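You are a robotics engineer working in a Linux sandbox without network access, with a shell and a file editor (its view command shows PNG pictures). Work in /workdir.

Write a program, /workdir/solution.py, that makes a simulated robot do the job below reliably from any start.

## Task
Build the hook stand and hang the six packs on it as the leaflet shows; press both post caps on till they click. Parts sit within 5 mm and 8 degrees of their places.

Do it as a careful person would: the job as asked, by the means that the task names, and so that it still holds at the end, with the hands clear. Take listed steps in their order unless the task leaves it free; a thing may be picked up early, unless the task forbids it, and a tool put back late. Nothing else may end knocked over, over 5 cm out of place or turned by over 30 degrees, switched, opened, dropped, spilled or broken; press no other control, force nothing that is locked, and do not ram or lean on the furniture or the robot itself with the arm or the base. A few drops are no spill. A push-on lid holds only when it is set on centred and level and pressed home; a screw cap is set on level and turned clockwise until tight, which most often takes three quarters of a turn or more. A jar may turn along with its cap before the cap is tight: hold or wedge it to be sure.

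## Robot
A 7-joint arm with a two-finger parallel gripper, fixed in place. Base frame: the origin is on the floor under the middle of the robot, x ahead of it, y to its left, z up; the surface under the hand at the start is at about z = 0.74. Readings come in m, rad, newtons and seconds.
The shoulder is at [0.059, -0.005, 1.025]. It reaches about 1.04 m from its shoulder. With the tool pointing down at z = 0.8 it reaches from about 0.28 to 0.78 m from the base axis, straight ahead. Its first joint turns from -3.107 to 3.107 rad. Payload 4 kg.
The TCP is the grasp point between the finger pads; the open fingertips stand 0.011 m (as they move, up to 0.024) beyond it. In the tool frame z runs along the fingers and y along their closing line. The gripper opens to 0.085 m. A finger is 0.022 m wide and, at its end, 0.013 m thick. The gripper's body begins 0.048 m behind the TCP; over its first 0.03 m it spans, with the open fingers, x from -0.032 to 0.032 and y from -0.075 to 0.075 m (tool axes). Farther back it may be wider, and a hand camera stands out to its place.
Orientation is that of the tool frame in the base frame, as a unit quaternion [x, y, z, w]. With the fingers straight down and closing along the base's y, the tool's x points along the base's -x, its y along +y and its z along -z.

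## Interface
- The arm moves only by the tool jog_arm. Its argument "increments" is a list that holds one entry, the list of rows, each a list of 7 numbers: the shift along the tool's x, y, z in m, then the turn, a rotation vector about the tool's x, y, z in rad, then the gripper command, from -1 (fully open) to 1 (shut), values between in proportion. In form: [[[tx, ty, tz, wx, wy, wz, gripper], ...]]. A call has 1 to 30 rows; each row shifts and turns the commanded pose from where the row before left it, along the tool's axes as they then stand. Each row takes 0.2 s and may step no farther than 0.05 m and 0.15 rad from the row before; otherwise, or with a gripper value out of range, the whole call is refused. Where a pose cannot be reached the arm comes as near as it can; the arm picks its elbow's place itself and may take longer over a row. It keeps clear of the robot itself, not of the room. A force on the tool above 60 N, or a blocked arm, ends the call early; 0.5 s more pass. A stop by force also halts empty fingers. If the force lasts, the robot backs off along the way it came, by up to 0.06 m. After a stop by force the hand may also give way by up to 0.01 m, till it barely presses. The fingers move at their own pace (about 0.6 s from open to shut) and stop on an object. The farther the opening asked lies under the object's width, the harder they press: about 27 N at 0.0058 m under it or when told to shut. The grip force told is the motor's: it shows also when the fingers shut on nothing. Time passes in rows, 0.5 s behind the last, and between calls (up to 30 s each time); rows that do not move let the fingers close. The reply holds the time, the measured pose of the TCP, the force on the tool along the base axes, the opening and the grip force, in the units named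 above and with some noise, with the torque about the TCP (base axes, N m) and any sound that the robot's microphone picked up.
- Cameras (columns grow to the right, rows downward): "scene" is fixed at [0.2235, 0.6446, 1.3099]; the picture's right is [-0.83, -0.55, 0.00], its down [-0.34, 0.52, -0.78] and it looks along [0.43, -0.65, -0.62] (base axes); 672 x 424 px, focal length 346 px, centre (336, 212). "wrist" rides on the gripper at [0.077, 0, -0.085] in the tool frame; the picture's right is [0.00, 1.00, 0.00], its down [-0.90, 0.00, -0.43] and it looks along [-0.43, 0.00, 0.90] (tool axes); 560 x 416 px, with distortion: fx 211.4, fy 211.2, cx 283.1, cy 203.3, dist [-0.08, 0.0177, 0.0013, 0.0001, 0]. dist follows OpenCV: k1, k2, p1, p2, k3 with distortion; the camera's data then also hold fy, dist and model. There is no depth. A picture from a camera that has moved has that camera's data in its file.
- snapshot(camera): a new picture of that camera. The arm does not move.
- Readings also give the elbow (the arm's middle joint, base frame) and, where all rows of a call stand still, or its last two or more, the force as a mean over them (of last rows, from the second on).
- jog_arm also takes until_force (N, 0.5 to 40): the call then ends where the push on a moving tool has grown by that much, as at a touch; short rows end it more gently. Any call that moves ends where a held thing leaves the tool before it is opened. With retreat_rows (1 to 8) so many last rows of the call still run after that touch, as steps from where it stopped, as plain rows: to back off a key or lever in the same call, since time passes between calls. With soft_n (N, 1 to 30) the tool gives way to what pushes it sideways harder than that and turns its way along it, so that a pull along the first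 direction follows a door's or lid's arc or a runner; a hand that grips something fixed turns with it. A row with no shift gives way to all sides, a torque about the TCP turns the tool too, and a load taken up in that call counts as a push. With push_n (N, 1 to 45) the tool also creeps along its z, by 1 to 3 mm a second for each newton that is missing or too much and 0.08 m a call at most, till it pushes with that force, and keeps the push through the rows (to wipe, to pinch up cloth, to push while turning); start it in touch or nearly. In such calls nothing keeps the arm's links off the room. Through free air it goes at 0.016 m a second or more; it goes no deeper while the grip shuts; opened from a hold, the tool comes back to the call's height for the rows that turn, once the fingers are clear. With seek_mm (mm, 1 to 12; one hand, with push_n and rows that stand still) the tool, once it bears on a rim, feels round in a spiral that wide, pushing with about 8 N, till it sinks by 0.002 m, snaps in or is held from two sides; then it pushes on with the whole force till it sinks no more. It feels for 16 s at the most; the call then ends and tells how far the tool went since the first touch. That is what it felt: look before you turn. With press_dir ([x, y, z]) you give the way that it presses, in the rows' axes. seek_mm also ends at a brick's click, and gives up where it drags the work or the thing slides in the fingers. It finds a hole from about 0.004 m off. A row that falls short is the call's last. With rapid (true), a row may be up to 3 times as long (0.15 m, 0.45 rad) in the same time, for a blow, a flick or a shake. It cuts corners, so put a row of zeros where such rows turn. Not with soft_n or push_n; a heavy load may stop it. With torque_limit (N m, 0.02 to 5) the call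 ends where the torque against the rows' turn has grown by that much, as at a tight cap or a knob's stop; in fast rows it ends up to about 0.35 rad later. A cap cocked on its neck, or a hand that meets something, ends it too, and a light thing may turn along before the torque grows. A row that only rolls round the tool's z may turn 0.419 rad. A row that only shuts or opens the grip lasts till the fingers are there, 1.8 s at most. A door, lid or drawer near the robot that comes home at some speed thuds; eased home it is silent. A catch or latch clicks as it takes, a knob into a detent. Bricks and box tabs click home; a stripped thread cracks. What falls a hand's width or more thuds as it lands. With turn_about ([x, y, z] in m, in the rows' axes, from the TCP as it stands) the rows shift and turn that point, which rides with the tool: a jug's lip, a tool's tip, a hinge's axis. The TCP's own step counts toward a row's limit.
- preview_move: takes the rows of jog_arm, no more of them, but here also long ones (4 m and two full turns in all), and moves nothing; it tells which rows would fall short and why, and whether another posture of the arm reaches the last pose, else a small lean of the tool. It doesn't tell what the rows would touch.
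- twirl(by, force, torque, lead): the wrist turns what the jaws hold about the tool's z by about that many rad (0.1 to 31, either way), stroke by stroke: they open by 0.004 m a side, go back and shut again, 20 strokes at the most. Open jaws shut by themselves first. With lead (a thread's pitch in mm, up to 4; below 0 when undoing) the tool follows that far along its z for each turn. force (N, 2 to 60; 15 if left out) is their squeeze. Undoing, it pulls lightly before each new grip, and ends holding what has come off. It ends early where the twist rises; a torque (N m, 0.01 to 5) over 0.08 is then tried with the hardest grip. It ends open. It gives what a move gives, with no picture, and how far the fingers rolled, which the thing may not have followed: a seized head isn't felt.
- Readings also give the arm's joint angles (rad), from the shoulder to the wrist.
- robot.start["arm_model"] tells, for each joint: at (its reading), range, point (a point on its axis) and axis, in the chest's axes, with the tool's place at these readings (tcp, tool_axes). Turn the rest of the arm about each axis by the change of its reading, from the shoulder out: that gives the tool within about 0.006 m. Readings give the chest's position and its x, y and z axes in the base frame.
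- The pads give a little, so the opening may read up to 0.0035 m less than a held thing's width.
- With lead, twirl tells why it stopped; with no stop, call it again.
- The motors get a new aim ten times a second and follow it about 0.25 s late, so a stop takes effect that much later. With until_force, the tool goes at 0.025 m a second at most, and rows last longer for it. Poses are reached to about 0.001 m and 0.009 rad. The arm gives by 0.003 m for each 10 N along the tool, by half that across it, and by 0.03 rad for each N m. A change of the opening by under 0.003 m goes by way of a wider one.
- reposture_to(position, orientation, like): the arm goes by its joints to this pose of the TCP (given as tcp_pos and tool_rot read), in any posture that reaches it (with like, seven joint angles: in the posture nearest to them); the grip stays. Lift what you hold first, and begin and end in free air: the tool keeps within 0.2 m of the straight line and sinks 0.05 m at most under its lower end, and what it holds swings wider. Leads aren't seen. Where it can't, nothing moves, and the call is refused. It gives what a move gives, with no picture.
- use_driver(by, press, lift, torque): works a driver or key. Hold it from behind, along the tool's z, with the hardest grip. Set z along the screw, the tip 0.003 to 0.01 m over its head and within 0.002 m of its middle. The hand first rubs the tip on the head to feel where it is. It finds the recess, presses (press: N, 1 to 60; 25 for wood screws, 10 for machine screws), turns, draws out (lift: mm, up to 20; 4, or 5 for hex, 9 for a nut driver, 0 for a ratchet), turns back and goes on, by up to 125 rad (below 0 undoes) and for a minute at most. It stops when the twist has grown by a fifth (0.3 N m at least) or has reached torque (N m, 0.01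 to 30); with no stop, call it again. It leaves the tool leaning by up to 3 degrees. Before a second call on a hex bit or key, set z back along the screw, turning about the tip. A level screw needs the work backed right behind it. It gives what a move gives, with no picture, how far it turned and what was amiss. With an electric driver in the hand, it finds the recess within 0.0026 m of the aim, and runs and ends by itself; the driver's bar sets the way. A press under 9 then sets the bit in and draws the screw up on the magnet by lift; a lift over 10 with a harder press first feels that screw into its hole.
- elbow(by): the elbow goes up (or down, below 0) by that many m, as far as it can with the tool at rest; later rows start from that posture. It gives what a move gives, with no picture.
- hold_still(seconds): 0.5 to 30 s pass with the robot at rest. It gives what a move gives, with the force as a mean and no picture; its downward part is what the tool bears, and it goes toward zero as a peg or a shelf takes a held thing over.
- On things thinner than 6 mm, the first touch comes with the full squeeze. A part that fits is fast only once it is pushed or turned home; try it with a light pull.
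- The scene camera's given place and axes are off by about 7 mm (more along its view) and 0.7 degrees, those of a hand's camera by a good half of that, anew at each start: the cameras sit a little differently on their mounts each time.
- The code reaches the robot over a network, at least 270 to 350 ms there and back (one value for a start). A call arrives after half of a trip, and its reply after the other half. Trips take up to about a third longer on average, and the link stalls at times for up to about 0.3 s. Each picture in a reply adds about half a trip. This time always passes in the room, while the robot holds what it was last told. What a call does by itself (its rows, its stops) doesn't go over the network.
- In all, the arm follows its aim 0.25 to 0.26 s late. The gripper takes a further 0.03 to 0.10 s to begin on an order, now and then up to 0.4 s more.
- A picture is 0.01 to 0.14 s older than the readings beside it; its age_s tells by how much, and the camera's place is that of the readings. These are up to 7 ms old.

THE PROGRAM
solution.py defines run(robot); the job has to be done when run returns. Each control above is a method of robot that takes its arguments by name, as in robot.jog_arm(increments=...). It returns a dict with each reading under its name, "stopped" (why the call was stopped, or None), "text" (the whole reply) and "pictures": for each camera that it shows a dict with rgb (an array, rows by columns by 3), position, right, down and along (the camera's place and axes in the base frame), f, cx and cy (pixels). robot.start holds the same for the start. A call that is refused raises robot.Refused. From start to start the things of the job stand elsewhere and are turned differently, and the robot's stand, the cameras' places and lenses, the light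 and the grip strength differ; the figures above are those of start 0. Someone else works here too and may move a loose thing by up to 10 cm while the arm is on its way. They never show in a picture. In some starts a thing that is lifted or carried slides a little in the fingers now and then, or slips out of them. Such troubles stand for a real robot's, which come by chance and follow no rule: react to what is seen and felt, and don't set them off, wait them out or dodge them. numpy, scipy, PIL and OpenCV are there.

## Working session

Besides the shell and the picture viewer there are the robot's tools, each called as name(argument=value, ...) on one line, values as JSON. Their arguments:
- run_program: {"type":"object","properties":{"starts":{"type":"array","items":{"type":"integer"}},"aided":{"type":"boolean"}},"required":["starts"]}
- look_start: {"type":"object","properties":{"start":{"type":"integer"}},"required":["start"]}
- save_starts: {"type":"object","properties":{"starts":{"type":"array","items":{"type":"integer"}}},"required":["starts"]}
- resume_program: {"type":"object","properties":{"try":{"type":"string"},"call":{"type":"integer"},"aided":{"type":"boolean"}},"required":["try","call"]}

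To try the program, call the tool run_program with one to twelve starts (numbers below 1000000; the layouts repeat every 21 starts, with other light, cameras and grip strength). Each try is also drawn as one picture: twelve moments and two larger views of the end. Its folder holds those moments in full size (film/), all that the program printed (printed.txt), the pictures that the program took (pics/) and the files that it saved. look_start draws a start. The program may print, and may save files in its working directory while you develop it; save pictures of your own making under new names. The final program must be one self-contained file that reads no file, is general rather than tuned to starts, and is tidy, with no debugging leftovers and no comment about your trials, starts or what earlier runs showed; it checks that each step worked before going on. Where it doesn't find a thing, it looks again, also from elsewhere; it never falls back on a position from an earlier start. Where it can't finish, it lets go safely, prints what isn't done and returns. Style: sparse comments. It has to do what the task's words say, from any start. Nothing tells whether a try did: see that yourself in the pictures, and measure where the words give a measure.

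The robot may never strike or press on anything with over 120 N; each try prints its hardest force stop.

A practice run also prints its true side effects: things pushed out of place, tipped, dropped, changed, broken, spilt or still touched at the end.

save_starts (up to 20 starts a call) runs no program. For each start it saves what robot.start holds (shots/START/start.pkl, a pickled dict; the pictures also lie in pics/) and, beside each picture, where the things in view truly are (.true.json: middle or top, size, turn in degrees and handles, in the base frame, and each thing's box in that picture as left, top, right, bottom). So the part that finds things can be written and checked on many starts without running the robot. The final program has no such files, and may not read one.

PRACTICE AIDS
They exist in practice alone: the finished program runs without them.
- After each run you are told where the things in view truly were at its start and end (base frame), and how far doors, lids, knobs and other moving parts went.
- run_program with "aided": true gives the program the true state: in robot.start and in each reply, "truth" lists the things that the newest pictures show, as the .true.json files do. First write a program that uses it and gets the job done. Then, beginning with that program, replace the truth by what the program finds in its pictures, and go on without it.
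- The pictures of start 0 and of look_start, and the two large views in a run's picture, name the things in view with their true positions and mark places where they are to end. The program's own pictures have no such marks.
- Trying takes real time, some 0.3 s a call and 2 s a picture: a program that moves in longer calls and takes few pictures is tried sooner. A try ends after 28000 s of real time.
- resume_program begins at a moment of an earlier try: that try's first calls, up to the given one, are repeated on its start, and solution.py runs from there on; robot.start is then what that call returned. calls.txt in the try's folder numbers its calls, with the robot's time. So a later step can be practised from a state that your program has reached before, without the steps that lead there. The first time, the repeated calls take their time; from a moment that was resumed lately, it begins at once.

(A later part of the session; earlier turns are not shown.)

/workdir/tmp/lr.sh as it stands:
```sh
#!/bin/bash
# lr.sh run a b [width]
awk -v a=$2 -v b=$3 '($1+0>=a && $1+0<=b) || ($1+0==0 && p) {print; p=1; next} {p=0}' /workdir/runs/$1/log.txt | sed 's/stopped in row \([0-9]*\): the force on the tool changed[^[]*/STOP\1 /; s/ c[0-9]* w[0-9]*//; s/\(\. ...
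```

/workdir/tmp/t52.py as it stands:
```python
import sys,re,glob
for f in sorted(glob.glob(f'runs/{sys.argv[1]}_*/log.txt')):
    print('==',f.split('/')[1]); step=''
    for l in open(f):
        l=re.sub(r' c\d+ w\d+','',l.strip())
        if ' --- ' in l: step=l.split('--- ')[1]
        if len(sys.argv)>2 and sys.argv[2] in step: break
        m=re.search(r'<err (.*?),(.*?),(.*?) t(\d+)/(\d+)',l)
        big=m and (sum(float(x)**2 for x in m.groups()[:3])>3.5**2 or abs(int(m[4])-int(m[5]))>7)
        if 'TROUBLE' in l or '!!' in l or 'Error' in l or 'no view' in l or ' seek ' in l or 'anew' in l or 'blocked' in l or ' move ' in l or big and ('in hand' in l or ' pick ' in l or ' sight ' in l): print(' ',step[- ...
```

run_program(starts=[107,108,111,112,113,114,116,117,118,120,124,125], aided=true)

```text
start 107: the program ran to its end; ended at 1458 s after 687 calls; force stops 0; side effects: none; picture: runs/015_start107/film.png
truly, at the start (base frame, m): hook stand base middle [0.55, 0.07, 0.763], turned -95.0 degrees; notched bar middle [0.307, -0.247, 0.755], turned -87.0 degrees; stand post middle [0.525, -0.277, 0.845], turned -90.0 degrees; stand post middle [0.605, -0.277, 0.845], turned -90.0 degrees; display hook middle [0.398, 0.357, 0.772], turned -139.0 degrees; rim block pack middle [0.355, 0.02, 0.789], turned 73.0 degrees; rim block pack middle [0.4, 0.486, 0.797], turned -90.0 degrees; display hook middle [0.706, 0.402, 0.746], turned 132.0 degrees; drain powder pack middle [0.327, 0.112, 0.789], turned 132.0 degrees; drain powder pack middle [0.315, 0.251, 0.789], turned 147.0 degrees; display hook middle [0.48, 0.331, 0.766], turned -174.0 degrees; camphor tablet pack middle [0.308, 0.415, 0.789], turned -85.0 degrees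; camphor tablet pack middle [0.396, 0.191, 0.789], turned 78.0 degrees; header sign middle [0.485, -0.21, 0.801], turned 0.0 degrees; post cap middle [0.672, -0.334, 0.75], turned -31.0 degrees; post cap middle [0.528, -0.358, 0.75], turned 116.0 degrees
truly, at the end (base frame, m): hook stand base middle [0.55, 0.07, 0.763], turned -95.0 degrees; notched bar middle [0.586, 0.066, 0.912], turned -95.0 degrees; stand post middle [0.599, 0.194, 0.845], turned -4.0 degrees; stand post middle [0.577, -0.061, 0.845], turned -81.0 degrees; display hook middle [0.538, 0.07, 0.916], turned -95.0 degrees; rim block pack middle [0.528, 0.152, 0.863], turned 85.0 degrees; rim block pack middle [0.564, 0.148, 0.865], turned -95.0 degrees; display hook middle [0.531, -0.008, 0.916], turned -95.0 degrees; drain powder pack middle [0.522, 0.072, 0.863], turned 85.0 degrees; drain powder pack middle [0.557, 0.068, 0.865], turned 85.0 degrees; display hook middle [0.545, 0.15, 0.916], turned -95.0 degrees; camphor tablet pack middle [0.551, -0.01, 0.865], turned -95.0 degrees; camphor tablet pack middle [0.517, -0.007, 0.863], turned -96.0 degrees; header sign middle [0.583, 0.068, 0.948], turned 85.0 degrees; post cap middle [0.596, 0.194, 0.941], turned 0.0 degrees; post cap middle [0.575, -0.061, 0.941], turned 141.0 degrees

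start 108: the program ran to its end; ended at 1733 s after 758 calls; force stops 0; side effects: none; picture: runs/015_start108/film.png
truly, at the start (base frame, m): hook stand base middle [0.412, 0.436, 0.763], turned -41.0 degrees; notched bar middle [0.742, 0.158, 0.755], turned 47.0 degrees; stand post middle [0.638, 0.175, 0.845], turned -45.0 degrees; stand post middle [0.694, 0.232, 0.845], turned -45.0 degrees; display hook middle [0.276, 0.799, 0.758], turned 68.0 degrees; rim block pack middle [0.317, 0.66, 0.797], turned 131.0 degrees; rim block pack middle [0.123, 0.603, 0.797], turned 136.0 degrees; display hook middle [0.18, 0.651, 0.766], turned -141.0 degrees; drain powder pack middle [0.291, 0.301, 0.789], turned 31.0 degrees; drain powder pack middle [0.198, 0.545, 0.797], turned -32.0 degrees; display hook middle [0.24, 0.367, 0.758], turned 35.0 degrees; camphor tablet pack middle [0.033, 0.675, 0.794], turned 143.0 degrees; camphor tablet pack middle [0.301, 0.526, 0.759], turned -148.0 degrees; header sign middle [0.562, 0.194, 0.801], turned 45.0 degrees; post cap middle [0.429, 0.076, 0.75], turned 11.0 degrees; post cap middle [0.383, 0.298, 0.75], turned 37.0 degrees
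truly, at the end (base frame, m): hook stand base middle [0.412, 0.436, 0.763], turned -41.0 degrees; notched bar middle [0.439, 0.466, 0.912], turned 139.0 degrees; stand post middle [0.343, 0.551, 0.845], turned -25.0 degrees; stand post middle [0.535, 0.381, 0.845], turned -29.0 degrees; display hook middle [0.339, 0.751, 0.759], turned 64.0 degrees; rim block pack middle [0.317, 0.66, 0.797], turned 131.0 degrees; rim block pack middle [0.123, 0.603, 0.797], turned 136.0 degrees; display hook middle [0.347, 0.483, 0.918], turned -41.0 degrees; drain powder pack middle [0.291, 0.301, 0.789], turned 31.0 degrees; drain powder pack middle [0.198, 0.545, 0.797], turned -32.0 degrees; display hook middle [0.407, 0.429, 0.918], turned -41.0 degrees; camphor tablet pack middle [0.033, 0.675, 0.794], turned 143.0 degrees; camphor tablet pack middle [0.615, 0.012, 0.75], turned 60.0 degrees; header sign middle [0.562, 0.194, 0.801], turned 45.0 degrees; post cap middle [0.535, 0.381, 0.941], turned -87.0 degrees; post cap middle [0.343, 0.55, 0.941], turned 62.0 degrees
Stopped: there is no room for the hand. Not done: a hook, the rear blue pack, the rear orange pack, the rear green pack, the front blue pack, the front orange pack, the front green pack, the header sign

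start 111: the program ran to its end; ended at 2444 s after 987 calls; force stops 0; side effects: none; picture: runs/015_start111/film.png
truly, at the start (base frame, m): hook stand base middle [0.377, 0.461, 0.763], turned -46.0 degrees; notched bar middle [0.481, 0.276, 0.763], turned 45.0 degrees; stand post middle [0.602, 0.211, 0.845], turned -45.0 degrees; stand post middle [0.659, 0.267, 0.845], turned -45.0 degrees; display hook middle [0.101, 0.739, 0.766], turned 91.0 degrees; rim block pack middle [0.235, 0.617, 0.797], turned -101.0 degrees; rim block pack middle [0.192, 0.685, 0.797], turned -68.0 degrees; display hook middle [0.202, 0.816, 0.75], turned -56.0 degrees; drain powder pack middle [0.271, 0.29, 0.789], turned 129.0 degrees; drain powder pack middle [0.261, 0.391, 0.789], turned 88.0 degrees; display hook middle [0.54, 0.461, 0.758], turned 57.0 degrees; camphor tablet pack middle [0.163, 0.363, 0.789], turned 53.0 degrees; camphor tablet pack middle [0.12, 0.433, 0.789], turned 14.0 degrees; header sign middle [0.527, 0.23, 0.801], turned 45.0 degrees; post cap middle [0.626, 0.109, 0.75], turned -13.0 degrees; post cap middle [0.46, 0.021, 0.75], turned -128.0 degrees
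truly, at the end (base frame, m): hook stand base middle [0.377, 0.461, 0.763], turned -46.0 degrees; notched bar middle [0.402, 0.484, 0.912], turned 134.0 degrees; stand post middle [0.315, 0.578, 0.845], turned -46.0 degrees; stand post middle [0.493, 0.395, 0.845], turned 14.0 degrees; display hook middle [0.313, 0.508, 0.916], turned -46.0 degrees; rim block pack middle [0.302, 0.497, 0.863], turned 135.0 degrees; rim block pack middle [0.326, 0.52, 0.865], turned -45.0 degrees; display hook middle [0.423, 0.394, 0.916], turned -46.0 degrees; drain powder pack middle [0.358, 0.44, 0.863], turned 134.0 degrees; drain powder pack middle [0.381, 0.463, 0.865], turned 135.0 degrees; display hook middle [0.368, 0.45, 0.916], turned -46.0 degrees; camphor tablet pack middle [0.437, 0.406, 0.865], turned -46.0 degrees; camphor tablet pack middle [0.413, 0.383, 0.863], turned -46.0 degrees; header sign middle [0.401, 0.483, 0.948], turned 134.0 degrees; post cap middle [0.491, 0.392, 0.941], turned -135.0 degrees; post cap middle [0.313, 0.576, 0.941], turned -132.0 degrees

start 112: the program ran to its end; ended at 2170 s after 887 calls; force stops 0; side effects: none; picture: runs/015_start112/film.png
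truly, at the start (base frame, m): hook stand base middle [0.388, -0.265, 0.763], turned -133.0 degrees; notched bar middle [0.205, -0.41, 0.763], turned -45.0 degrees; stand post middle [0.14, -0.532, 0.845], turned -135.0 degrees; stand post middle [0.196, -0.588, 0.845], turned -135.0 degrees; display hook middle [0.547, -0.069, 0.766], turned 124.0 degrees; rim block pack middle [0.323, -0.03, 0.789], turned 89.0 degrees; rim block pack middle [0.478, 0.129, 0.789], turned 6.0 degrees; display hook middle [0.769, -0.096, 0.758], turned -39.0 degrees; drain powder pack middle [0.17, -0.183, 0.789], turned 118.0 degrees; drain powder pack middle [0.578, 0.17, 0.789], turned 110.0 degrees; display hook middle [0.599, -0.126, 0.766], turned 114.0 degrees; camphor tablet pack middle [0.339, -0.109, 0.789], turned 50.0 degrees; camphor tablet pack middle [0.58, -0.254, 0.793], turned 63.0 degrees; header sign middle [0.159, -0.456, 0.801], turned -45.0 degrees; post cap middle [-0.03, -0.442, 0.75], turned 86.0 degrees; post cap middle [0.133, -0.241, 0.75], turned 71.0 degrees
truly, at the end (base frame, m): hook stand base middle [0.388, -0.265, 0.763], turned -133.0 degrees; notched bar middle [0.414, -0.289, 0.912], turned 48.0 degrees; stand post middle [0.502, -0.196, 0.845], turned 137.0 degrees; stand post middle [0.33, -0.385, 0.845], turned -87.0 degrees; display hook middle [0.379, -0.256, 0.916], turned -132.0 degrees; rim block pack middle [0.422, -0.189, 0.863], turned -132.0 degrees; rim block pack middle [0.446, -0.211, 0.865], turned -132.0 degrees; display hook middle [0.325, -0.316, 0.916], turned -132.0 degrees; drain powder pack middle [0.368, -0.246, 0.863], turned -132.0 degrees; drain powder pack middle [0.393, -0.269, 0.865], turned 48.0 degrees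; display hook middle [0.432, -0.198, 0.916], turned -132.0 degrees; camphor tablet pack middle [0.338, -0.327, 0.865], turned 48.0 degrees; camphor tablet pack middle [0.314, -0.307, 0.863], turned -131.0 degrees; header sign middle [0.412, -0.288, 0.948], turned 48.0 degrees; post cap middle [0.5, -0.194, 0.941], turned -129.0 degrees; post cap middle [0.328, -0.384, 0.941], turned 37.0 degrees

start 113: the program ran to its end; ended at 2028 s after 854 calls; force stops 0; side effects: none; picture: runs/015_start113/film.png
truly, at the start (base frame, m): hook stand base middle [0.44, 0.121, 0.763], turned -67.0 degrees; notched bar middle [0.435, -0.095, 0.763], turned 0.0 degrees; stand post middle [0.475, -0.227, 0.845], turned -90.0 degrees; stand post middle [0.555, -0.227, 0.845], turned -90.0 degrees; display hook middle [0.592, 0.471, 0.765], turned 8.0 degrees; rim block pack middle [0.237, 0.207, 0.789], turned 97.0 degrees; rim block pack middle [0.687, 0.4, 0.789], turned 56.0 degrees; display hook middle [0.616, 0.163, 0.758], turned 5.0 degrees; drain powder pack middle [0.544, 0.538, 0.797], turned -90.0 degrees; drain powder pack middle [0.426, 0.433, 0.797], turned -69.0 degrees; display hook middle [0.401, 0.564, 0.758], turned -93.0 degrees; camphor tablet pack middle [0.475, 0.345, 0.797], turned 71.0 degrees; camphor tablet pack middle [0.28, 0.132, 0.789], turned -98.0 degrees; header sign middle [0.435, -0.16, 0.801], turned 0.0 degrees; post cap middle [0.255, 0.006, 0.75], turned -48.0 degrees; post cap middle [0.345, -0.316, 0.75], turned 113.0 degrees
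truly, at the end (base frame, m): hook stand base middle [0.44, 0.121, 0.763], turned -67.0 degrees; notched bar middle [0.474, 0.136, 0.912], turned 113.0 degrees; stand post middle [0.526, 0.019, 0.845], turned 37.0 degrees; stand post middle [0.425, 0.254, 0.845], turned -51.0 degrees; display hook middle [0.461, 0.042, 0.916], turned -67.0 degrees; rim block pack middle [0.414, 0.198, 0.865], turned -67.0 degrees; rim block pack middle [0.384, 0.185, 0.863], turned 113.0 degrees; display hook middle [0.429, 0.116, 0.916], turned -67.0 degrees; drain powder pack middle [0.415, 0.11, 0.863], turned -67.0 degrees; drain powder pack middle [0.449, 0.125, 0.865], turned -67.0 degrees; display hook middle [0.397, 0.191, 0.916], turned -67.0 degrees; camphor tablet pack middle [0.479, 0.05, 0.865], turned 113.0 degrees; camphor tablet pack middle [0.449, 0.037, 0.863], turned 113.0 degrees; header sign middle [0.472, 0.135, 0.948], turned 113.0 degrees; post cap middle [0.423, 0.253, 0.941], turned 53.0 degrees; post cap middle [0.524, 0.018, 0.941], turned 157.0 degrees

start 114: the program did not end by itself; ended at 449 s after 206 calls; force stops 0; side effects: none; picture: runs/015_start114/film.png
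truly, at the start (base frame, m): hook stand base middle [0.548, 0.154, 0.763], turned -91.0 degrees; notched bar middle [0.383, 0.149, 0.755], turned -110.0 degrees; stand post middle [0.511, -0.18, 0.845], turned -91.0 degrees; stand post middle [0.591, -0.182, 0.845], turned -91.0 degrees; display hook middle [0.685, 0.482, 0.758], turned -11.0 degrees; rim block pack middle [0.324, 0.331, 0.789], turned -99.0 degrees; rim block pack middle [0.539, 0.52, 0.797], turned 178.0 degrees; display hook middle [0.677, 0.634, 0.758], turned 164.0 degrees; drain powder pack middle [0.314, 0.631, 0.789], turned 132.0 degrees; drain powder pack middle [0.469, 0.471, 0.797], turned -48.0 degrees; display hook middle [0.571, 0.434, 0.766], turned 149.0 degrees; camphor tablet pack middle [0.391, 0.557, 0.797], turned -96.0 degrees; camphor tablet pack middle [0.29, 0.487, 0.789], turned 82.0 degrees; header sign middle [0.472, -0.112, 0.801], turned -1.0 degrees; post cap middle [0.735, -0.084, 0.75], turned -75.0 degrees; post cap middle [0.465, -0.172, 0.758], turned -21.0 degrees
truly, at the end (base frame, m): hook stand base middle [0.548, 0.154, 0.763], turned -91.0 degrees; notched bar middle [0.588, 0.153, 0.912], turned -91.0 degrees; stand post middle [0.585, 0.025, 0.845], turned -87.0 degrees; stand post middle [0.591, 0.281, 0.845], turned -88.0 degrees; rim block pack middle [0.324, 0.331, 0.789], turned -99.0 degrees; drain powder pack middle [0.314, 0.631, 0.789], turned 132.0 degrees; drain powder pack middle [0.469, 0.471, 0.797], turned -48.0 degrees; display hook middle [0.571, 0.434, 0.766], turned 149.0 degrees; camphor tablet pack middle [0.391, 0.557, 0.797], turned -96.0 degrees; camphor tablet pack middle [0.29, 0.487, 0.789], turned 82.0 degrees; header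 sign middle [0.472, -0.112, 0.801], turned -1.0 degrees; post cap middle [0.465, -0.172, 0.758], turned -21.0 degrees; post board middle [0.472, -0.117, 0.757], turned -91.0 degrees; blue dishcloth middle [0.431, -0.452, 0.753]; yellow tray middle [0.63, -0.452, 0.752], turned -90.0 degrees

start 116: the program ran to its end; ended at 1718 s after 737 calls; force stops 0; side effects: none; picture: runs/015_start116/film.png
truly, at the start (base frame, m): hook stand base middle [0.605, 0.129, 0.763], turned -93.0 degrees; notched bar middle [0.559, -0.1, 0.763], turned -4.0 degrees; stand post middle [0.589, -0.235, 0.845], turned -94.0 degrees; stand post middle [0.669, -0.241, 0.845], turned -94.0 degrees; display hook middle [0.748, 0.54, 0.758], turned 75.0 degrees; rim block pack middle [0.466, 0.197, 0.789], turned -109.0 degrees; rim block pack middle [0.715, 0.346, 0.794], turned 3.0 degrees; display hook middle [0.713, 0.44, 0.762], turned -138.0 degrees; drain powder pack middle [0.627, 0.396, 0.797], turned 110.0 degrees; drain powder pack middle [0.351, 0.436, 0.789], turned 96.0 degrees; display hook middle [0.591, 0.477, 0.766], turned 71.0 degrees; camphor tablet pack middle [0.724, 0.615, 0.789], turned 24.0 degrees; camphor tablet pack middle [0.409, 0.176, 0.789], turned 99.0 degrees; header sign middle [0.554, -0.165, 0.801], turned -4.0 degrees; post cap middle [0.378, 0.087, 0.75], turned 20.0 degrees; post cap middle [0.436, -0.322, 0.75], turned 16.0 degrees
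truly, at the end (base frame, m): hook stand base middle [0.605, 0.129, 0.763], turned -93.0 degrees; notched bar middle [0.641, 0.128, 0.912], turned 87.0 degrees; stand post middle [0.65, 0.255, 0.845], turned -4.0 degrees; stand post middle [0.636, 0.0, 0.845], turned -46.0 degrees; display hook middle [0.589, 0.049, 0.916], turned -93.0 degrees; rim block pack middle [0.615, 0.209, 0.865], turned -93.0 degrees; rim block pack middle [0.58, 0.211, 0.863], turned 87.0 degrees; display hook middle [0.593, 0.129, 0.916], turned -93.0 degrees; drain powder pack middle [0.576, 0.13, 0.863], turned 88.0 degrees; drain powder pack middle [0.612, 0.128, 0.865], turned 87.0 degrees; display hook middle [0.597, 0.21, 0.916], turned -93.0 degrees; camphor tablet pack middle [0.574, 0.05, 0.863], turned -93.0 degrees; camphor tablet pack middle [0.606, 0.049, 0.865], turned 88.0 degrees; header sign middle [0.639, 0.127, 0.948], turned 87.0 degrees; post cap middle [0.634, 0.0, 0.941], turned -69.0 degrees; post cap middle [0.646, 0.256, 0.941], turned 98.0 degrees

start 117: the program ran to its end; ended at 1516 s after 663 calls; force stops 0; side effects: none; picture: runs/015_start117/film.png
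truly, at the start (base frame, m): hook stand base middle [0.519, 0.065, 0.763], turned -77.0 degrees; notched bar middle [0.435, -0.145, 0.763], turned 0.0 degrees; stand post middle [0.475, -0.277, 0.845], turned -90.0 degrees; stand post middle [0.555, -0.277, 0.845], turned -90.0 degrees; display hook middle [0.536, 0.471, 0.766], turned 122.0 degrees; rim block pack middle [0.358, 0.1, 0.789], turned 12.0 degrees; rim block pack middle [0.289, 0.535, 0.789], turned -177.0 degrees; display hook middle [0.249, 0.45, 0.758], turned -174.0 degrees; drain powder pack middle [0.275, 0.041, 0.789], turned 121.0 degrees; drain powder pack middle [0.329, 0.162, 0.789], turned 110.0 degrees; display hook middle [0.662, 0.384, 0.758], turned 72.0 degrees; camphor tablet pack middle [0.347, 0.444, 0.797], turned 86.0 degrees; camphor tablet pack middle [0.422, 0.317, 0.797], turned -157.0 degrees; header sign middle [0.435, -0.21, 0.801], turned 0.0 degrees; post cap middle [0.68, -0.217, 0.75], turned -158.0 degrees; post cap middle [0.295, -0.08, 0.75], turned -35.0 degrees
truly, at the end (base frame, m): hook stand base middle [0.519, 0.065, 0.763], turned -77.0 degrees; notched bar middle [0.552, 0.073, 0.912], turned 104.0 degrees; stand post middle [0.585, -0.051, 0.845], turned -47.0 degrees; stand post middle [0.525, 0.198, 0.845], turned -77.0 degrees; display hook middle [0.487, 0.14, 0.916], turned -76.0 degrees; rim block pack middle [0.472, 0.137, 0.862], turned -76.0 degrees; rim block pack middle [0.504, 0.144, 0.865], turned 103.0 degrees; display hook middle [0.505, 0.062, 0.916], turned -76.0 degrees; drain powder pack middle [0.491, 0.059, 0.862], turned 104.0 degrees; drain powder pack middle [0.524, 0.066, 0.865], turned 103.0 degrees; display hook middle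 [0.524, -0.016, 0.916], turned -76.0 degrees; camphor tablet pack middle [0.542, -0.012, 0.865], turned 103.0 degrees; camphor tablet pack middle [0.51, -0.02, 0.862], turned 104.0 degrees; header sign middle [0.549, 0.072, 0.948], turned 104.0 degrees; post cap middle [0.522, 0.197, 0.941], turned -84.0 degrees; post cap middle [0.582, -0.052, 0.941], turned -74.0 degrees

start 118: the program ran to its end; ended at 6412 s after 2508 calls; force stops 0; side effects: none; picture: runs/015_start118/film.png
truly, at the start (base frame, m): hook stand base middle [0.505, 0.18, 0.763], turned -88.0 degrees; notched bar middle [0.463, -0.022, 0.763], turned 174.0 degrees; stand post middle [0.484, -0.178, 0.845], turned -89.0 degrees; stand post middle [0.564, -0.178, 0.845], turned -89.0 degrees; display hook middle [0.288, 0.296, 0.746], turned -77.0 degrees; rim block pack middle [0.42, 0.613, 0.793], turned 134.0 degrees; rim block pack middle [0.705, 0.425, 0.789], turned -158.0 degrees; display hook middle [0.502, 0.547, 0.766], turned -113.0 degrees; drain powder pack middle [0.251, 0.451, 0.789], turned 89.0 degrees; drain powder pack middle [0.696, 0.536, 0.789], turned -50.0 degrees; display hook middle [0.283, 0.192, 0.758], turned -99.0 degrees; camphor tablet pack middle [0.525, 0.476, 0.797], turned 119.0 degrees; camphor tablet pack middle [0.365, 0.088, 0.789], turned 114.0 degrees; header sign middle [0.444, -0.112, 0.801], turned 1.0 degrees; post cap middle [0.464, -0.254, 0.75], turned -147.0 degrees; post cap middle [0.365, -0.212, 0.758], turned -154.0 degrees
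truly, at the end (base frame, m): hook stand base middle [0.505, 0.18, 0.763], turned -88.0 degrees; notched bar middle [0.544, 0.181, 0.912], turned -88.0 degrees; stand post middle [0.55, 0.053, 0.845], turned -71.0 degrees; stand post middle [0.54, 0.309, 0.845], turned 2.0 degrees; display hook middle [0.254, 0.301, 0.731], turned -87.0 degrees; rim block pack middle [0.42, 0.613, 0.793], turned 134.0 degrees; rim block pack middle [0.705, 0.425, 0.789], turned -158.0 degrees; display hook middle [0.497, 0.18, 0.918], turned -88.0 degrees; drain powder pack middle [0.251, 0.451, 0.789], turned 89.0 degrees; drain powder pack middle [0.696, 0.536, 0.789], turned -50.0 degrees; display hook middle [0.494, 0.259, 0.918], turned -88.0 degrees; camphor tablet pack middle [0.525, 0.476, 0.797], turned 119.0 degrees; camphor tablet pack middle [0.365, 0.088, 0.789], turned 114.0 degrees; header sign middle [0.444, -0.112, 0.801], turned 1.0 degrees; post cap middle [0.54, 0.309, 0.941], turned -58.0 degrees; post cap middle [0.55, 0.053, 0.941], turned -77.0 degrees
Stopped: a hook part is nowhere to be seen. Not done: a hook, the rear blue pack, the rear orange pack, the rear green pack, the front blue pack, the front orange pack, the front green pack, the header sign

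start 120: the program ran to its end; ended at 1968 s after 818 calls; force stops 0; side effects: none; picture: runs/015_start120/film.png
truly, at the start (base frame, m): hook stand base middle [0.615, 0.187, 0.763], turned -98.0 degrees; notched bar middle [0.385, -0.034, 0.763], turned 101.0 degrees; stand post middle [0.575, -0.177, 0.845], turned -90.0 degrees; stand post middle [0.655, -0.177, 0.845], turned -90.0 degrees; display hook middle [0.749, 0.467, 0.758], turned 173.0 degrees; rim block pack middle [0.543, 0.424, 0.797], turned -157.0 degrees; rim block pack middle [0.439, 0.637, 0.779], turned -25.0 degrees; display hook middle [0.777, 0.567, 0.758], turned 55.0 degrees; drain powder pack middle [0.477, 0.171, 0.789], turned 6.0 degrees; drain powder pack middle [0.319, 0.431, 0.75], turned 31.0 degrees; display hook middle [0.582, 0.545, 0.766], turned 105.0 degrees; camphor tablet pack middle [0.613, 0.394, 0.797], turned -67.0 degrees; camphor tablet pack middle [0.437, 0.26, 0.789], turned -93.0 degrees; header sign middle [0.535, -0.11, 0.801], turned 0.0 degrees; post cap middle [0.715, -0.128, 0.75], turned 146.0 degrees; post cap middle [0.531, -0.184, 0.758], turned -92.0 degrees
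truly, at the end (base frame, m): hook stand base middle [0.615, 0.187, 0.763], turned -98.0 degrees; notched bar middle [0.65, 0.183, 0.912], turned 82.0 degrees; stand post middle [0.634, 0.056, 0.845], turned -68.0 degrees; stand post middle [0.67, 0.309, 0.845], turned -22.0 degrees; display hook middle [0.614, 0.268, 0.916], turned -98.0 degrees; rim block pack middle [0.633, 0.265, 0.865], turned -98.0 degrees; rim block pack middle [0.599, 0.27, 0.863], turned -98.0 degrees; display hook middle [0.591, 0.112, 0.916], turned -98.0 degrees; drain powder pack middle [0.622, 0.187, 0.865], turned 82.0 degrees; drain powder pack middle [0.585, 0.193, 0.862], turned -98.0 degrees; display hook middle [0.603, 0.19, 0.916], turned -98.0 degrees; camphor tablet pack middle [0.612, 0.108, 0.865], turned -98.0 degrees; camphor tablet pack middle [0.578, 0.113, 0.863], turned -98.0 degrees; header sign middle [0.648, 0.183, 0.948], turned 82.0 degrees; post cap middle [0.668, 0.31, 0.941], turned 169.0 degrees; post cap middle [0.631, 0.057, 0.941], turned -38.0 degrees

start 124: the program ran to its end; ended at 1146 s after 504 calls; force stops 0; side effects: none; picture: runs/015_start124/film.png
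truly, at the start (base frame, m): hook stand base middle [0.546, 0.219, 0.763], turned -96.0 degrees; notched bar middle [0.491, 0.003, 0.763], turned -2.0 degrees; stand post middle [0.525, -0.13, 0.845], turned -92.0 degrees; stand post middle [0.605, -0.133, 0.845], turned -92.0 degrees; display hook middle [0.664, 0.645, 0.75], turned -111.0 degrees; rim block pack middle [0.476, 0.57, 0.797], turned 80.0 degrees; rim block pack middle [0.327, 0.715, 0.789], turned -7.0 degrees; display hook middle [0.381, 0.525, 0.772], turned -95.0 degrees; drain powder pack middle [0.476, 0.465, 0.797], turned 16.0 degrees; drain powder pack middle [0.403, 0.289, 0.789], turned -105.0 degrees; display hook middle [0.734, 0.525, 0.758], turned 65.0 degrees; camphor tablet pack middle [0.328, 0.329, 0.789], turned -117.0 degrees; camphor tablet pack middle [0.639, 0.418, 0.797], turned 110.0 degrees; header sign middle [0.488, -0.061, 0.801], turned -2.0 degrees; post cap middle [0.315, 0.112, 0.75], turned -175.0 degrees; post cap middle [0.378, -0.209, 0.75], turned 177.0 degrees
truly, at the end (base frame, m): hook stand base middle [0.546, 0.219, 0.763], turned -96.0 degrees; notched bar middle [0.586, 0.216, 0.912], turned 84.0 degrees; stand post middle [0.573, 0.088, 0.845], turned -51.0 degrees; stand post middle [0.599, 0.343, 0.845], turned -52.0 degrees; display hook middle [0.664, 0.645, 0.75], turned -110.0 degrees; rim block pack middle [0.476, 0.57, 0.797], turned 80.0 degrees; rim block pack middle [0.327, 0.715, 0.789], turned -7.0 degrees; display hook middle [0.546, 0.299, 0.918], turned -96.0 degrees; drain powder pack middle [0.476, 0.465, 0.797], turned 16.0 degrees; drain powder pack middle [0.403, 0.289, 0.789], turned -105.0 degrees; display hook middle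 [0.538, 0.221, 0.918], turned -96.0 degrees; camphor tablet pack middle [0.328, 0.329, 0.789], turned -117.0 degrees; camphor tablet pack middle [0.639, 0.418, 0.797], turned 110.0 degrees; header sign middle [0.487, -0.062, 0.801], turned -2.0 degrees; post cap middle [0.573, 0.088, 0.941], turned -109.0 degrees; post cap middle [0.598, 0.343, 0.941], turned -108.0 degrees
Stopped: there is no room for the hand. Not done: a hook, the rear blue pack, the rear orange pack, the rear green pack, the front blue pack, the front orange pack, the front green pack, the header sign

start 125: the program ran to its end; ended at 1566 s after 680 calls; force stops 0; side effects: none; picture: runs/015_start125/film.png
truly, at the start (base frame, m): hook stand base middle [0.506, 0.128, 0.763], turned -99.0 degrees; notched bar middle [0.43, -0.098, 0.763], turned -3.0 degrees; stand post middle [0.463, -0.232, 0.845], turned -93.0 degrees; stand post middle [0.543, -0.237, 0.845], turned -93.0 degrees; display hook middle [0.309, 0.342, 0.772], turned -179.0 degrees; rim block pack middle [0.257, 0.442, 0.794], turned -180.0 degrees; rim block pack middle [0.449, 0.385, 0.797], turned 70.0 degrees; display hook middle [0.626, 0.451, 0.758], turned -6.0 degrees; drain powder pack middle [0.336, 0.129, 0.789], turned 49.0 degrees; drain powder pack middle [0.261, 0.261, 0.789], turned 122.0 degrees; display hook middle [0.489, 0.459, 0.766], turned 86.0 degrees; camphor tablet pack middle [0.297, 0.609, 0.789], turned 110.0 degrees; camphor tablet pack middle [0.334, 0.252, 0.789], turned 25.0 degrees; header sign middle [0.426, -0.163, 0.801], turned -3.0 degrees; post cap middle [0.622, -0.182, 0.75], turned 11.0 degrees; post cap middle [0.6, -0.271, 0.751], turned 99.0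 degrees
truly, at the end (base frame, m): hook stand base middle [0.506, 0.128, 0.763], turned -99.0 degrees; notched bar middle [0.542, 0.123, 0.912], turned 81.0 degrees; stand post middle [0.524, -0.004, 0.845], turned -67.0 degrees; stand post middle [0.564, 0.249, 0.845], turned -54.0 degrees; display hook middle [0.481, 0.051, 0.916], turned -99.0 degrees; rim block pack middle [0.49, 0.211, 0.863], turned 81.0 degrees; rim block pack middle [0.526, 0.205, 0.865], turned 81.0 degrees; display hook middle [0.494, 0.129, 0.916], turned -99.0 degrees; drain powder pack middle [0.481, 0.132, 0.863], turned 81.0 degrees; drain powder pack middle [0.514, 0.126, 0.865], turned 82.0 degrees; display hook middle [0.507, 0.208, 0.916], turned -99.0 degrees; camphor tablet pack middle [0.497, 0.049, 0.865], turned 81.0 degrees; camphor tablet pack middle [0.468, 0.053, 0.863], turned -99.0 degrees; header sign middle [0.539, 0.124, 0.948], turned 81.0 degrees; post cap middle [0.562, 0.249, 0.941], turned 50.0 degrees; post cap middle [0.521, -0.004, 0.941], turned 152.0 degrees
```

```bash
cd /workdir; python3 tmp/t52.py 015 | grep -v "start118" | awk '/^==/{n=0} n++<14' | cut -c1-150; tail -4 runs/015_start114/log.txt; cat runs/015_start114/printed.txt; ls runs/015_start114; tail -3 runs/015_start114/calls.txt; for f in runs/015_*/log.txt; do tail -1 $f; done
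```

```text
== 015_start107
  green pack | 484 1053s in hand 0.65 0.73 [-3.1 0.0 3.0 -0.3 9.9 0.1]  <err -2.5,1.1,-2.9 t1/0>
== 015_start108
   | 56 130s move green False
   | 67 149s TROUBLE the fingers did not get hold of the part None
   | 77 174s move green False
  otched bar | 198 442s in hand 0.71 0.79 [0.2 0.1 4.9 -0.3 -0.0 1.0]  <err -1.5,0.9,-5.0 t0/0>
  a hook | 382 843s !! reposture_to thud the held thing left the tool; the commanded pose is now the measured one
  a hook | 382 843s TROUBLE the part left the fingers the held thing left the tool; the commanded pose is now the measured one
  a hook | 527 1204s blocked hook inf None
  a hook | 527 1204s TROUBLE there is no room for the hand None
  a hook | 561 1287s pick hook 157 0.26 [0.4 29.8] [-2.0 0.1 2.0 26.8 25.5 22.1]  <err -393.4,17.7,18.3 t14/2>
  a hook | 561 1287s TROUBLE the part has moved None
  a hook | 587 1348s blocked hook inf None
  a hook | 587 1348s TROUBLE there is no room for the hand None
  a hook | 615 1408s blocked hook inf None
== 015_start111
  a post cap | 262 600s pick cap 29 0.42 [0.7 15.2] [-1.4 -0.4 -0.2 5.5 38.0 6.2]  <err -0.6,1.1,1.8 t86/0>
  a post cap | 270 620s in hand 0.29 0.29 [-0.041 0.000 -0.031 -0.005 -0.358 0.007]  <err -3.0,-0.5,-0.2 t0/86>
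  a post cap | 275 646s seek None 10.40 [2.0 -1.7 8.0] False
  a post cap | 280 653s in hand 0.31 0.31 [-0.047 0.000 -0.035 -0.011 -0.407 0.009]  <err -3.3,0.2,0.3 t0/85>
  a post cap | 283 675s seek None 10.30 [-0.1 -1.1 8.8] False
  a post cap | 288 682s in hand 0.32 0.32 [-0.024 -0.000 -0.016 -0.000 -0.149 0.002]  <err -2.5,-0.2,-0.8 t0/86>
  a post cap | 291 705s seek None 10.47 [-0.5 0.4 8.9] False
  a post cap | 293 708s TROUBLE the part does not go in None
  a post cap | 300 723s in hand 0.20 0.20 [-0.000 -0.000 0.009 0.000 0.094 0.001]  <err -1.2,0.5,1.5 t90/5>
  a post cap | 317 768s pick cap 35 0.54 [0.4 15.9] [-0.0 0.0 -0.3 -3.0 -18.1 -3.0]  <err -1.5,0.5,0.9 t90/0>
  a post cap | 327 796s in hand 0.58 0.58 [-0.059 -0.000 -0.024 0.004 -1.115 0.000]  <err -1.2,-1.2,-0.8 t0/90>
  a post cap | 340 828s stand anew 0.83 [-0.157 -0.031 -0.008 -0.006 0.007 -1.252]
  a post cap | 347 845s in hand 0.60 0.60 [-0.033 0.001 -0.006 -0.013 -0.668 0.003]  <err -1.1,-0.8,-1.0 t0/90>
== 015_start112
  a post | 83 210s !! reposture_to thud None
  a post | 83 210s TROUBLE the part left the fingers None
  a post | 106 265s move post False
  a post | 117 288s !! jog_arm None ROW 5: the held thing left the tool; the commanded pose is now the measured one
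  a post | 117 288s TROUBLE the part left the fingers ROW 5: the held thing left the tool; the commanded pose is now the measured one
  a post | 141 349s move post False
  green pack | 551 1343s !! reposture_to thud the held thing left the tool; the commanded pose is now the measured one
  green pack | 551 1343s TROUBLE the part left the fingers the held thing left the tool; the commanded pose is now the measured one
  green pack | 600 1475s move green False
== 015_start113
  a post | 116 264s !! reposture_to thud None
  a post | 116 264s TROUBLE the part left the fingers None
  a post | 145 333s pick post 43 0.46 [2.3 12.9] [0.4 -1.2 -0.9 -11.5 -1.2 20.4]  <err 13.9,18.9,0.5 t91/90>
  a post | 155 355s in hand 0.55 0.55 [-0.0 0.1 0.0 -0.8 -2.1 0.1]  <err 1.2,0.4,-21.8 t0/1>
  a post | 169 385s stand anew 0.90 [0.195 0.061 0.005 -0.009 -0.005 1.102]
  a post | 173 398s in hand 0.56 0.56 [0.0 0.1 0.1 -1.3 0.3 2.4]  <err 0.6,1.5,-22.3 t0/1>
  a post | 182 415s in hand 0.59 0.59 [0.0 0.1 0.1 -1.3 -0.6 2.0]  <err 0.6,0.8,-22.2 t0/0>
  a post | 194 447s stand anew 0.92 [0.175 -0.074 0.006 -0.007 -0.009 0.454]
  a post | 194 447s TROUBLE the part does not go in None
  a post | 196 453s !! reposture_to thud, thud None
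  a post | 217 496s move post False
  a post | 222 507s pick post 27 0.42 [1.4 16.0] [-0.2 -0.1 -0.5 -1.2 1.4 3.1]  <err 21.3,2.9,-0.7 t87/87>
  a post | 233 537s in hand 0.77 0.77 [0.0 0.1 0.1 -0.7 -2.9 1.9]  <err 1.3,0.8,-21.6 t0/1>
== 015_start114
  otched bar | 148 322s in hand 0.78 0.88 [0.3 -0.0 5.0 1.1 -0.0 -0.6]  <err -1.2,0.9,-4.4 t0/0>
== 015_start116
  a hook | 315 722s in hand 0.38 0.52 [0.9 0.0 0.5 -0.3 8.2 -0.5]  <err 0.0,3.2,-3.1 t1/12>
  a hook | 320 737s !! jog_arm None ROW 3: it sank and bears again, or is held from two sides; the commanded pose is now the measured one
  a hook | 320 737s seek ROW 3: it sank and bears again, or is held from two sides; the commanded pose is now the measured one -1.21 [0.400 -0.500 0.6
== 015_start117
  a hook | 286 632s in hand 0.21 0.21 [0.3 0.0 0.2 -0.4 6.9 0.0]  <err -4.2,-23.5,0.3 t0/2>
  a hook | 289 655s seek None 19.61 [0.4 1.1 8.6] False
  a hook | 294 661s in hand 0.23 0.23 [0.044 0.010 0.016 -0.332 1.353 -0.099]  <err -38.8,-49.7,-2.2 t0/3>
  a hook | 297 684s seek None 19.31 [-0.7 -1.4 7.8] False
  a hook | 302 691s in hand 0.24 0.24 [0.1 0.0 0.0 -0.4 1.9 0.0]  <err -39.1,-49.4,-2.2 t0/3>
  a hook | 305 714s seek None 18.37 [0.5 0.7 9.0] False
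  a hook | 307 717s TROUBLE the part does not go in None
  a hook | 312 728s in hand 0.09 0.09 [-0.014 0.002 -0.009 -0.044 -0.345 -0.113]  <err 48.0,-41.6,-6.0 t4/7>
  a hook | 396 931s !! reposture_to None the held thing left the tool; the commanded pose is now the measured one
  a hook | 396 931s TROUBLE the part left the fingers the held thing left the tool; the commanded pose is now the measured one
  a hook | 880 2214s TROUBLE a hook part is nowhere to be seen None
  a hook | 1115 2794s TROUBLE a hook part is nowhere to be seen None
  a hook | 1333 3359s TROUBLE a hook part is nowhere to be seen None
== 015_start120
  otched bar | 147 323s TROUBLE the part left the fingers None
  a hook | 358 808s TROUBLE the part cannot be put there as it is held None
  a hook | 400 922s TROUBLE the part left the fingers None
  green pack | 727 1763s in hand 0.74 0.81 [-2.3 0.0 3.5 0.2 4.5 -0.2]  <err -0.2,0.1,-3.5 t0/0>
== 015_start124
  a hook | 311 693s blocked hook inf None
  a hook | 311 693s TROUBLE there is no room for the hand None
  a hook | 333 745s blocked hook inf None
  a hook | 333 745s TROUBLE there is no room for the hand None
  a hook | 355 797s blocked hook inf None
  a hook | 355 797s TROUBLE there is no room for the hand None
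  a hook | 377 848s blocked hook inf None
  a hook | 377 848s TROUBLE there is no room for the hand None
  a hook | 399 899s blocked hook inf None
  a hook | 399 899s TROUBLE there is no room for the hand None
  a hook | 426 962s pick hook 74 0.55 [0.8 12.7] [0.1 -1.5 1.6 21.4 233.3 2.4]  <err 0.1,-2.1,1.9 t101/91>
  a hook | 433 976s TROUBLE the fingers did not get hold of the part None
  a hook | 455 1032s blocked hook inf None
== 015_start125
  a post cap | 235 510s stand anew 0.92 [-0.140 -0.176 -0.003 -0.006 0.005 -0.915]
198 431s c40 w6 sight cap 0.88 1.01 0.54 [0.1 -0.7 -0.6 7.7 5.4 0.0]  <err -1.0,0.9,-0.3 t0/0>
198 431s c40 w6 --- a post cap 
206 448s c42 w6 inspect cap 0.63 0.61  <err -1.1,0.6,0.1 t0/0>
206 448s c42 w6 neighbour sign 0.73 1.07  <err -0.8,0.3,-0.6 t0/0>
calls.txt
film
film.png
log.txt
pics
printed.txt
solution.py
204 446.6 s reposture_to
205 448.0 s hold_still
206 448.4 s snapshot
687 1458s c116 w22 end 
758 1732s c113 w24 end 
987 2443s c143 w36 end 
887 2169s c153 w30 end 
854 2027s c141 w30 end 
206 448s c42 w6 neighbour sign 0.73 1.07  <err -0.8,0.3,-0.6 t0/0>
737 1717s c109 w25 end 
663 1515s c110 w23 end 
2508 6412s c422 w73 end 
818 1967s c113 w27 end 
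504 1145s c80 w17 end 
680 1565s c105 w23 end 
```

```bash
cd /workdir && tmp/lr.sh 015_start124 40 60 120 | grep -i "hook"; tmp/lr.sh 015_start124 296 335 150; tmp/lr.sh 015_start124 420 440 170; echo; tmp/lr.sh 015_start108 50 100 150;  tmp/lr.sh 015_start108 365 590 150; echo; tmp/lr.sh 015_start118 340 450 150
```

```text
49 105s hook 0.67 0.64 0.51 
303 675s lean 0.57 [0.4 39.1 171.9] 
303 675s sight hook 0.76 1.03 0.17 [-1.0 -0.0 -0.5 0.5 2.9 0.7]  <err 1.3,-0.4,-1.0 t3/3>
303 675s --- a hook 
311 693s inspect hook 0.41 0.39  <err -1.8,-0.8,2.9 t92/91>
311 693s blocked hook inf None 
311 693s TROUBLE there is no room for the hand None 
312 696s review 
319 711s lean 0.63 [-0.2 39.5 171.9] 
319 711s sight hook 0.72 0.54 0.31 [0.1 -0.2 -0.3 1.2 2.6 4.5]  <err 1.4,0.4,-0.8 t3/3>
325 727s lean 0.59 [-0.2 39.0 171.9] 
325 727s sight hook 0.75 0.58 0.35 [-0.3 0.1 -0.5 0.6 3.7 4.8]  <err 1.2,-0.8,-1.2 t3/3>
325 727s --- a hook 
333 745s inspect hook 0.47 0.42  <err -1.9,-0.7,3.6 t90/91>
333 745s blocked hook inf None 
333 745s TROUBLE there is no room for the hand None 
334 749s review 
421 950s inspect hook 0.47 0.49  <err -1.6,-1.6,6.8 t87/91>
421 950s plan hook 16.56 74 True 55 0.48 
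426 962s pick hook 74 0.55 [0.8 12.7] [0.1 -1.5 1.6 21.4 233.3 2.4]  <err 0.1,-2.1,1.9 t101/91>
431 972s grip None 12.80 0.10 27.10 [0.4 -0.1 0.7] [12.8 3.0 -38.6 6.1 -154.2 -3.6] 
433 976s TROUBLE the fingers did not get hold of the part None 
434 978s review 

50 102s sign 0.76 
50 102s blue 0.79 0.47 
50 102s green 0.75 0.71 
50 102s orange 0.75 0.75 
50 102s cap 0.66 0.63 
50 102s bar 0.93 
50 102s hook 0.65 0.64 0.63 
50 102s survey 
50 102s site blue 0.19 0.19 
50 102s site green 0.45 0.95 
56 130s inspect green 0.73 0.73  <err -0.5,0.2,-0.1 t81/80>
56 130s neighbour orange 0.75 0.20  <err -0.8,0.8,-0.0 t0/0>
56 130s move green False 
56 130s plan green 12.66 220 True 318 0.00 
60 137s pick green 220 0.80 [0.4 12.5] [-0.2 0.1 0.0 0.5 1.7 -1.6]  <err -0.7,0.1,0.0 t81/80>
65 146s grip None 50 52.70 39.80 [1.2 0.1 -0.6] [0.4 0.1 -0.5 0.0 -2.0 -2.6] 
67 149s TROUBLE the fingers did not get hold of the part None 
68 150s review 
68 150s site green 0.44 0.89 
77 174s inspect green 0.72 0.72  <err -1.2,0.5,-0.1 t80/80>
77 174s neighbour orange 0.73 0.43  <err -0.9,1.0,0.2 t0/0>
77 174s move green False 
77 174s plan green 11.08 219 True 318 0.00 
82 193s pick green 219 0.82 [0.3 7.2] [-0.6 0.1 -0.0 0.7 1.4 3.1]  <err -1.6,0.2,-0.1 t80/80>
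86 200s grip None 50 49.40 40.50 [-0.7 -1.2 2.3] [-0.4 0.3 -0.4 0.2 -2.3 -5.9] 
93 224s in hand 0.71 0.80 [-0.4 0.1 1.5 0.0 -10.3 1.6]  <err -0.7,-0.1,-1.5 t91/90>
95 229s set down STOP9 [-0.2 0.8 -0.5 1.6 0.6 2.8] 
98 233s site orange 0.14 0.14 
98 233s site orange 0.18 0.18 
98 233s site cap 0.15 0.26 
98 233s site hook 0.18 0.18 
98 233s site hook 0.16 0.16 
98 233s --- a post 
369 816s inspect hook 0.50 0.50  <err -1.1,1.2,-0.0 t3/4>
369 816s plan hook 2.16 2 False 54 0.66 
374 825s pick hook 2 0.58 [0.2 7.1] [0.3 0.2 0.2 2.0 0.6 -1.5]  <err -1.2,1.5,0.0 t4/4>
379 834s grip None 12.80 12.20 40.90 [0.2 0.7 0.2] [0.2 0.4 -0.3 1.5 -0.9 -4.4] 
382 843s !! reposture_to thud the held thing left the tool; the commanded pose is now the measured one 
382 843s TROUBLE the part left the fingers the held thing left the tool; the commanded pose is now the measured one 
409 915s candidate hook 0.39 [0.2 0.5 0.8] 
417 935s inspect hook 0.00 0.00  <err -97.7,115.8,-1.2 t0/3>
417 935s candidate hook 0.37 [0.2 0.5 0.9] 
425 956s inspect hook 0.00 0.00  <err -93.2,83.1,6.7 t64/3>
425 956s candidate hook 0.36 [0.3 0.5 0.9] 
433 972s inspect hook 0.00 0.02  <err -39.6,91.0,31.1 t101/3>
468 1052s candidate hook 0.22 [0.2 0.4 0.7] 
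476 1077s inspect hook 0.00 0.04  <err -32.4,-32.8,-161.0 t90/3>
476 1077s candidate hook 0.18 [0.4 0.3 0.7] 
476 1077s candidate hook 0.15 [0.3 0.4 0.7] 
484 1098s candidate hook 0.41 [-0.0 0.7 0.7] 
492 1122s inspect hook 0.28 0.23  <err -426.9,-4.6,12.2 t5/2>
492 1122s candidate hook 0.35 [-0.0 0.8 0.7] 
500 1138s inspect hook 0.22 0.31  <err -394.5,15.5,16.5 t6/2>
500 1138s review 
509 1161s lean 0.65 [0.1 38.9 171.9] 
509 1161s sight hook 0.60 0.43 0.29 [0.0 -0.1 -0.2 3.4 0.2 3.9]  <err -1.0,-0.0,-0.8 t3/3>
518 1179s lean 0.68 [-0.1 39.4 171.9] 
518 1179s sight hook 0.56 0.94 0.23 [0.4 -0.6 -0.5 -0.7 0.9 3.9]  <err -0.8,1.1,-0.8 t3/3>
518 1179s --- a hook 
527 1204s inspect hook 0.34 0.32  <err -394.5,17.7,17.1 t17/2>
527 1204s blocked hook inf None 
527 1204s TROUBLE there is no room for the hand None 
528 1208s review 
538 1229s lean 0.65 [-0.1 38.9 171.9] 
538 1229s sight hook 0.61 0.50 0.23 [0.2 -0.0 -0.2 3.5 0.7 1.7]  <err -1.0,0.1,-0.9 t3/3>
547 1247s lean 0.68 [0.2 39.4 171.9] 
547 1247s sight hook 0.53 0.86 0.31 [0.1 -0.3 -0.6 1.4 1.1 5.2]  <err -0.6,1.2,-1.0 t3/3>
547 1247s --- a hook 
556 1275s inspect hook 0.33 0.25  <err -394.1,17.9,17.8 t15/2>
556 1275s plan hook 9.21 157 False 54 0.63 
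561 1287s pick hook 157 0.26 [0.4 29.8] [-2.0 0.1 2.0 26.8 25.5 22.1]  <err -393.4,17.7,18.3 t14/2>
561 1287s TROUBLE the part has moved None 
562 1290s review 
571 1308s lean 0.68 [-0.5 39.1 171.9] 
571 1308s sight hook 0.65 0.51 0.50 [-0.3 -0.2 -0.2 4.8 2.6 6.9]  <err -1.5,0.4,-0.8 t3/3>
579 1323s lean 0.69 [-0.0 39.0 171.9] 
579 1323s sight hook 0.51 0.79 0.31 [0.1 -0.4 -0.6 -0.4 1.4 5.2]  <err -1.0,1.0,-1.1 t3/3>
579 1323s --- a hook 
587 1348s inspect hook 0.34 0.29  <err -394.7,18.7,17.6 t15/2>
587 1348s blocked hook inf None 
587 1348s TROUBLE there is no room for the hand None 
588 1352s review 

341 799s candidate hook 0.66 [0.4 0.4 0.7] 
349 821s inspect hook 0.49 0.50  <err 1.0,-0.7,-0.6 t2/3>
349 821s neighbour green 0.72 0.68  <err 1.1,-0.7,0.0 t0/0>
349 821s plan hook 1.35 15 False 65 0.53 
354 830s pick hook 15 0.56 [1.1 18.1] [-0.3 -0.1 -0.1 -7.0 15.9 8.5]  <err 1.0,-1.1,-0.4 t3/3>
357 836s grip None 12.80 12.70 27.60 [0.4 0.0 -0.5] [-0.0 0.0 -1.0 4.8 1.7 -1.1] 
362 847s in hand 0.74 0.74 [0.0 -0.0 -0.0 -0.8 -0.1 0.5]  <err 0.8,-0.9,-0.6 t0/0>
362 847s stand 0.89 0.41 [-0.0 -0.2 0.0 -0.0 0.0 0.9] 
364 853s in 0 True [-0.2 -1.0 -0.4 2.1 -1.7 2.5] [0.8 0.4 0.6] False 
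376 878s lean 0.58 [0.1 39.3 172.0] 
376 878s sight hook 0.62 1.26 0.66 [-0.8 -0.2 -0.2 11.2 -2.4 -1.2]  <err 0.4,-0.4,-1.3 t3/3>
376 878s --- a hook 
384 903s inspect hook 0.56 0.57  <err 1.7,-0.2,0.5 t89/90>
384 903s plan hook 8.80 90 True 56 0.58 
389 915s pick hook 90 0.77 [1.7 22.2] [0.6 -0.2 0.1 -2.3 -20.9 -3.0]  <err 1.6,-0.4,0.5 t91/90>
394 924s grip None 12.80 12.70 28.10 [-0.8 -0.8 -0.8] [-0.2 -0.2 -0.8 -5.3 2.4 -3.8] 
396 931s !! reposture_to None the held thing left the tool; the commanded pose is now the measured one 
396 931s TROUBLE the part left the fingers the held thing left the tool; the commanded pose is now the measured one 
404 951s candidate hook 0.33 [0.2 0.2 0.7] 
410 971s inspect hook 0.22 0.23  <err 1.0,0.1,27.1 t5/175>
410 971s candidate hook 0.29 [0.4 0.2 0.7] 
418 994s inspect hook 0.00 0.00  <err -57.8,15.0,-147.7 t23/3>
418 994s candidate hook 0.00 [0.4 0.5 0.7] 
425 1012s candidate hook 0.27 [0.2 0.2 0.7] 
431 1035s inspect hook 0.21 0.22  <err 1.3,-3.1,27.6 t13/175>
431 1035s candidate hook 0.25 [0.4 0.1 0.7] 
440 1060s inspect hook 0.00 0.00  <err -51.7,-22.2,-148.1 t23/3>
440 1060s candidate hook 0.15 [0.2 0.4 0.7] 
446 1076s candidate hook 0.31 [0.3 0.2 0.9] 
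```

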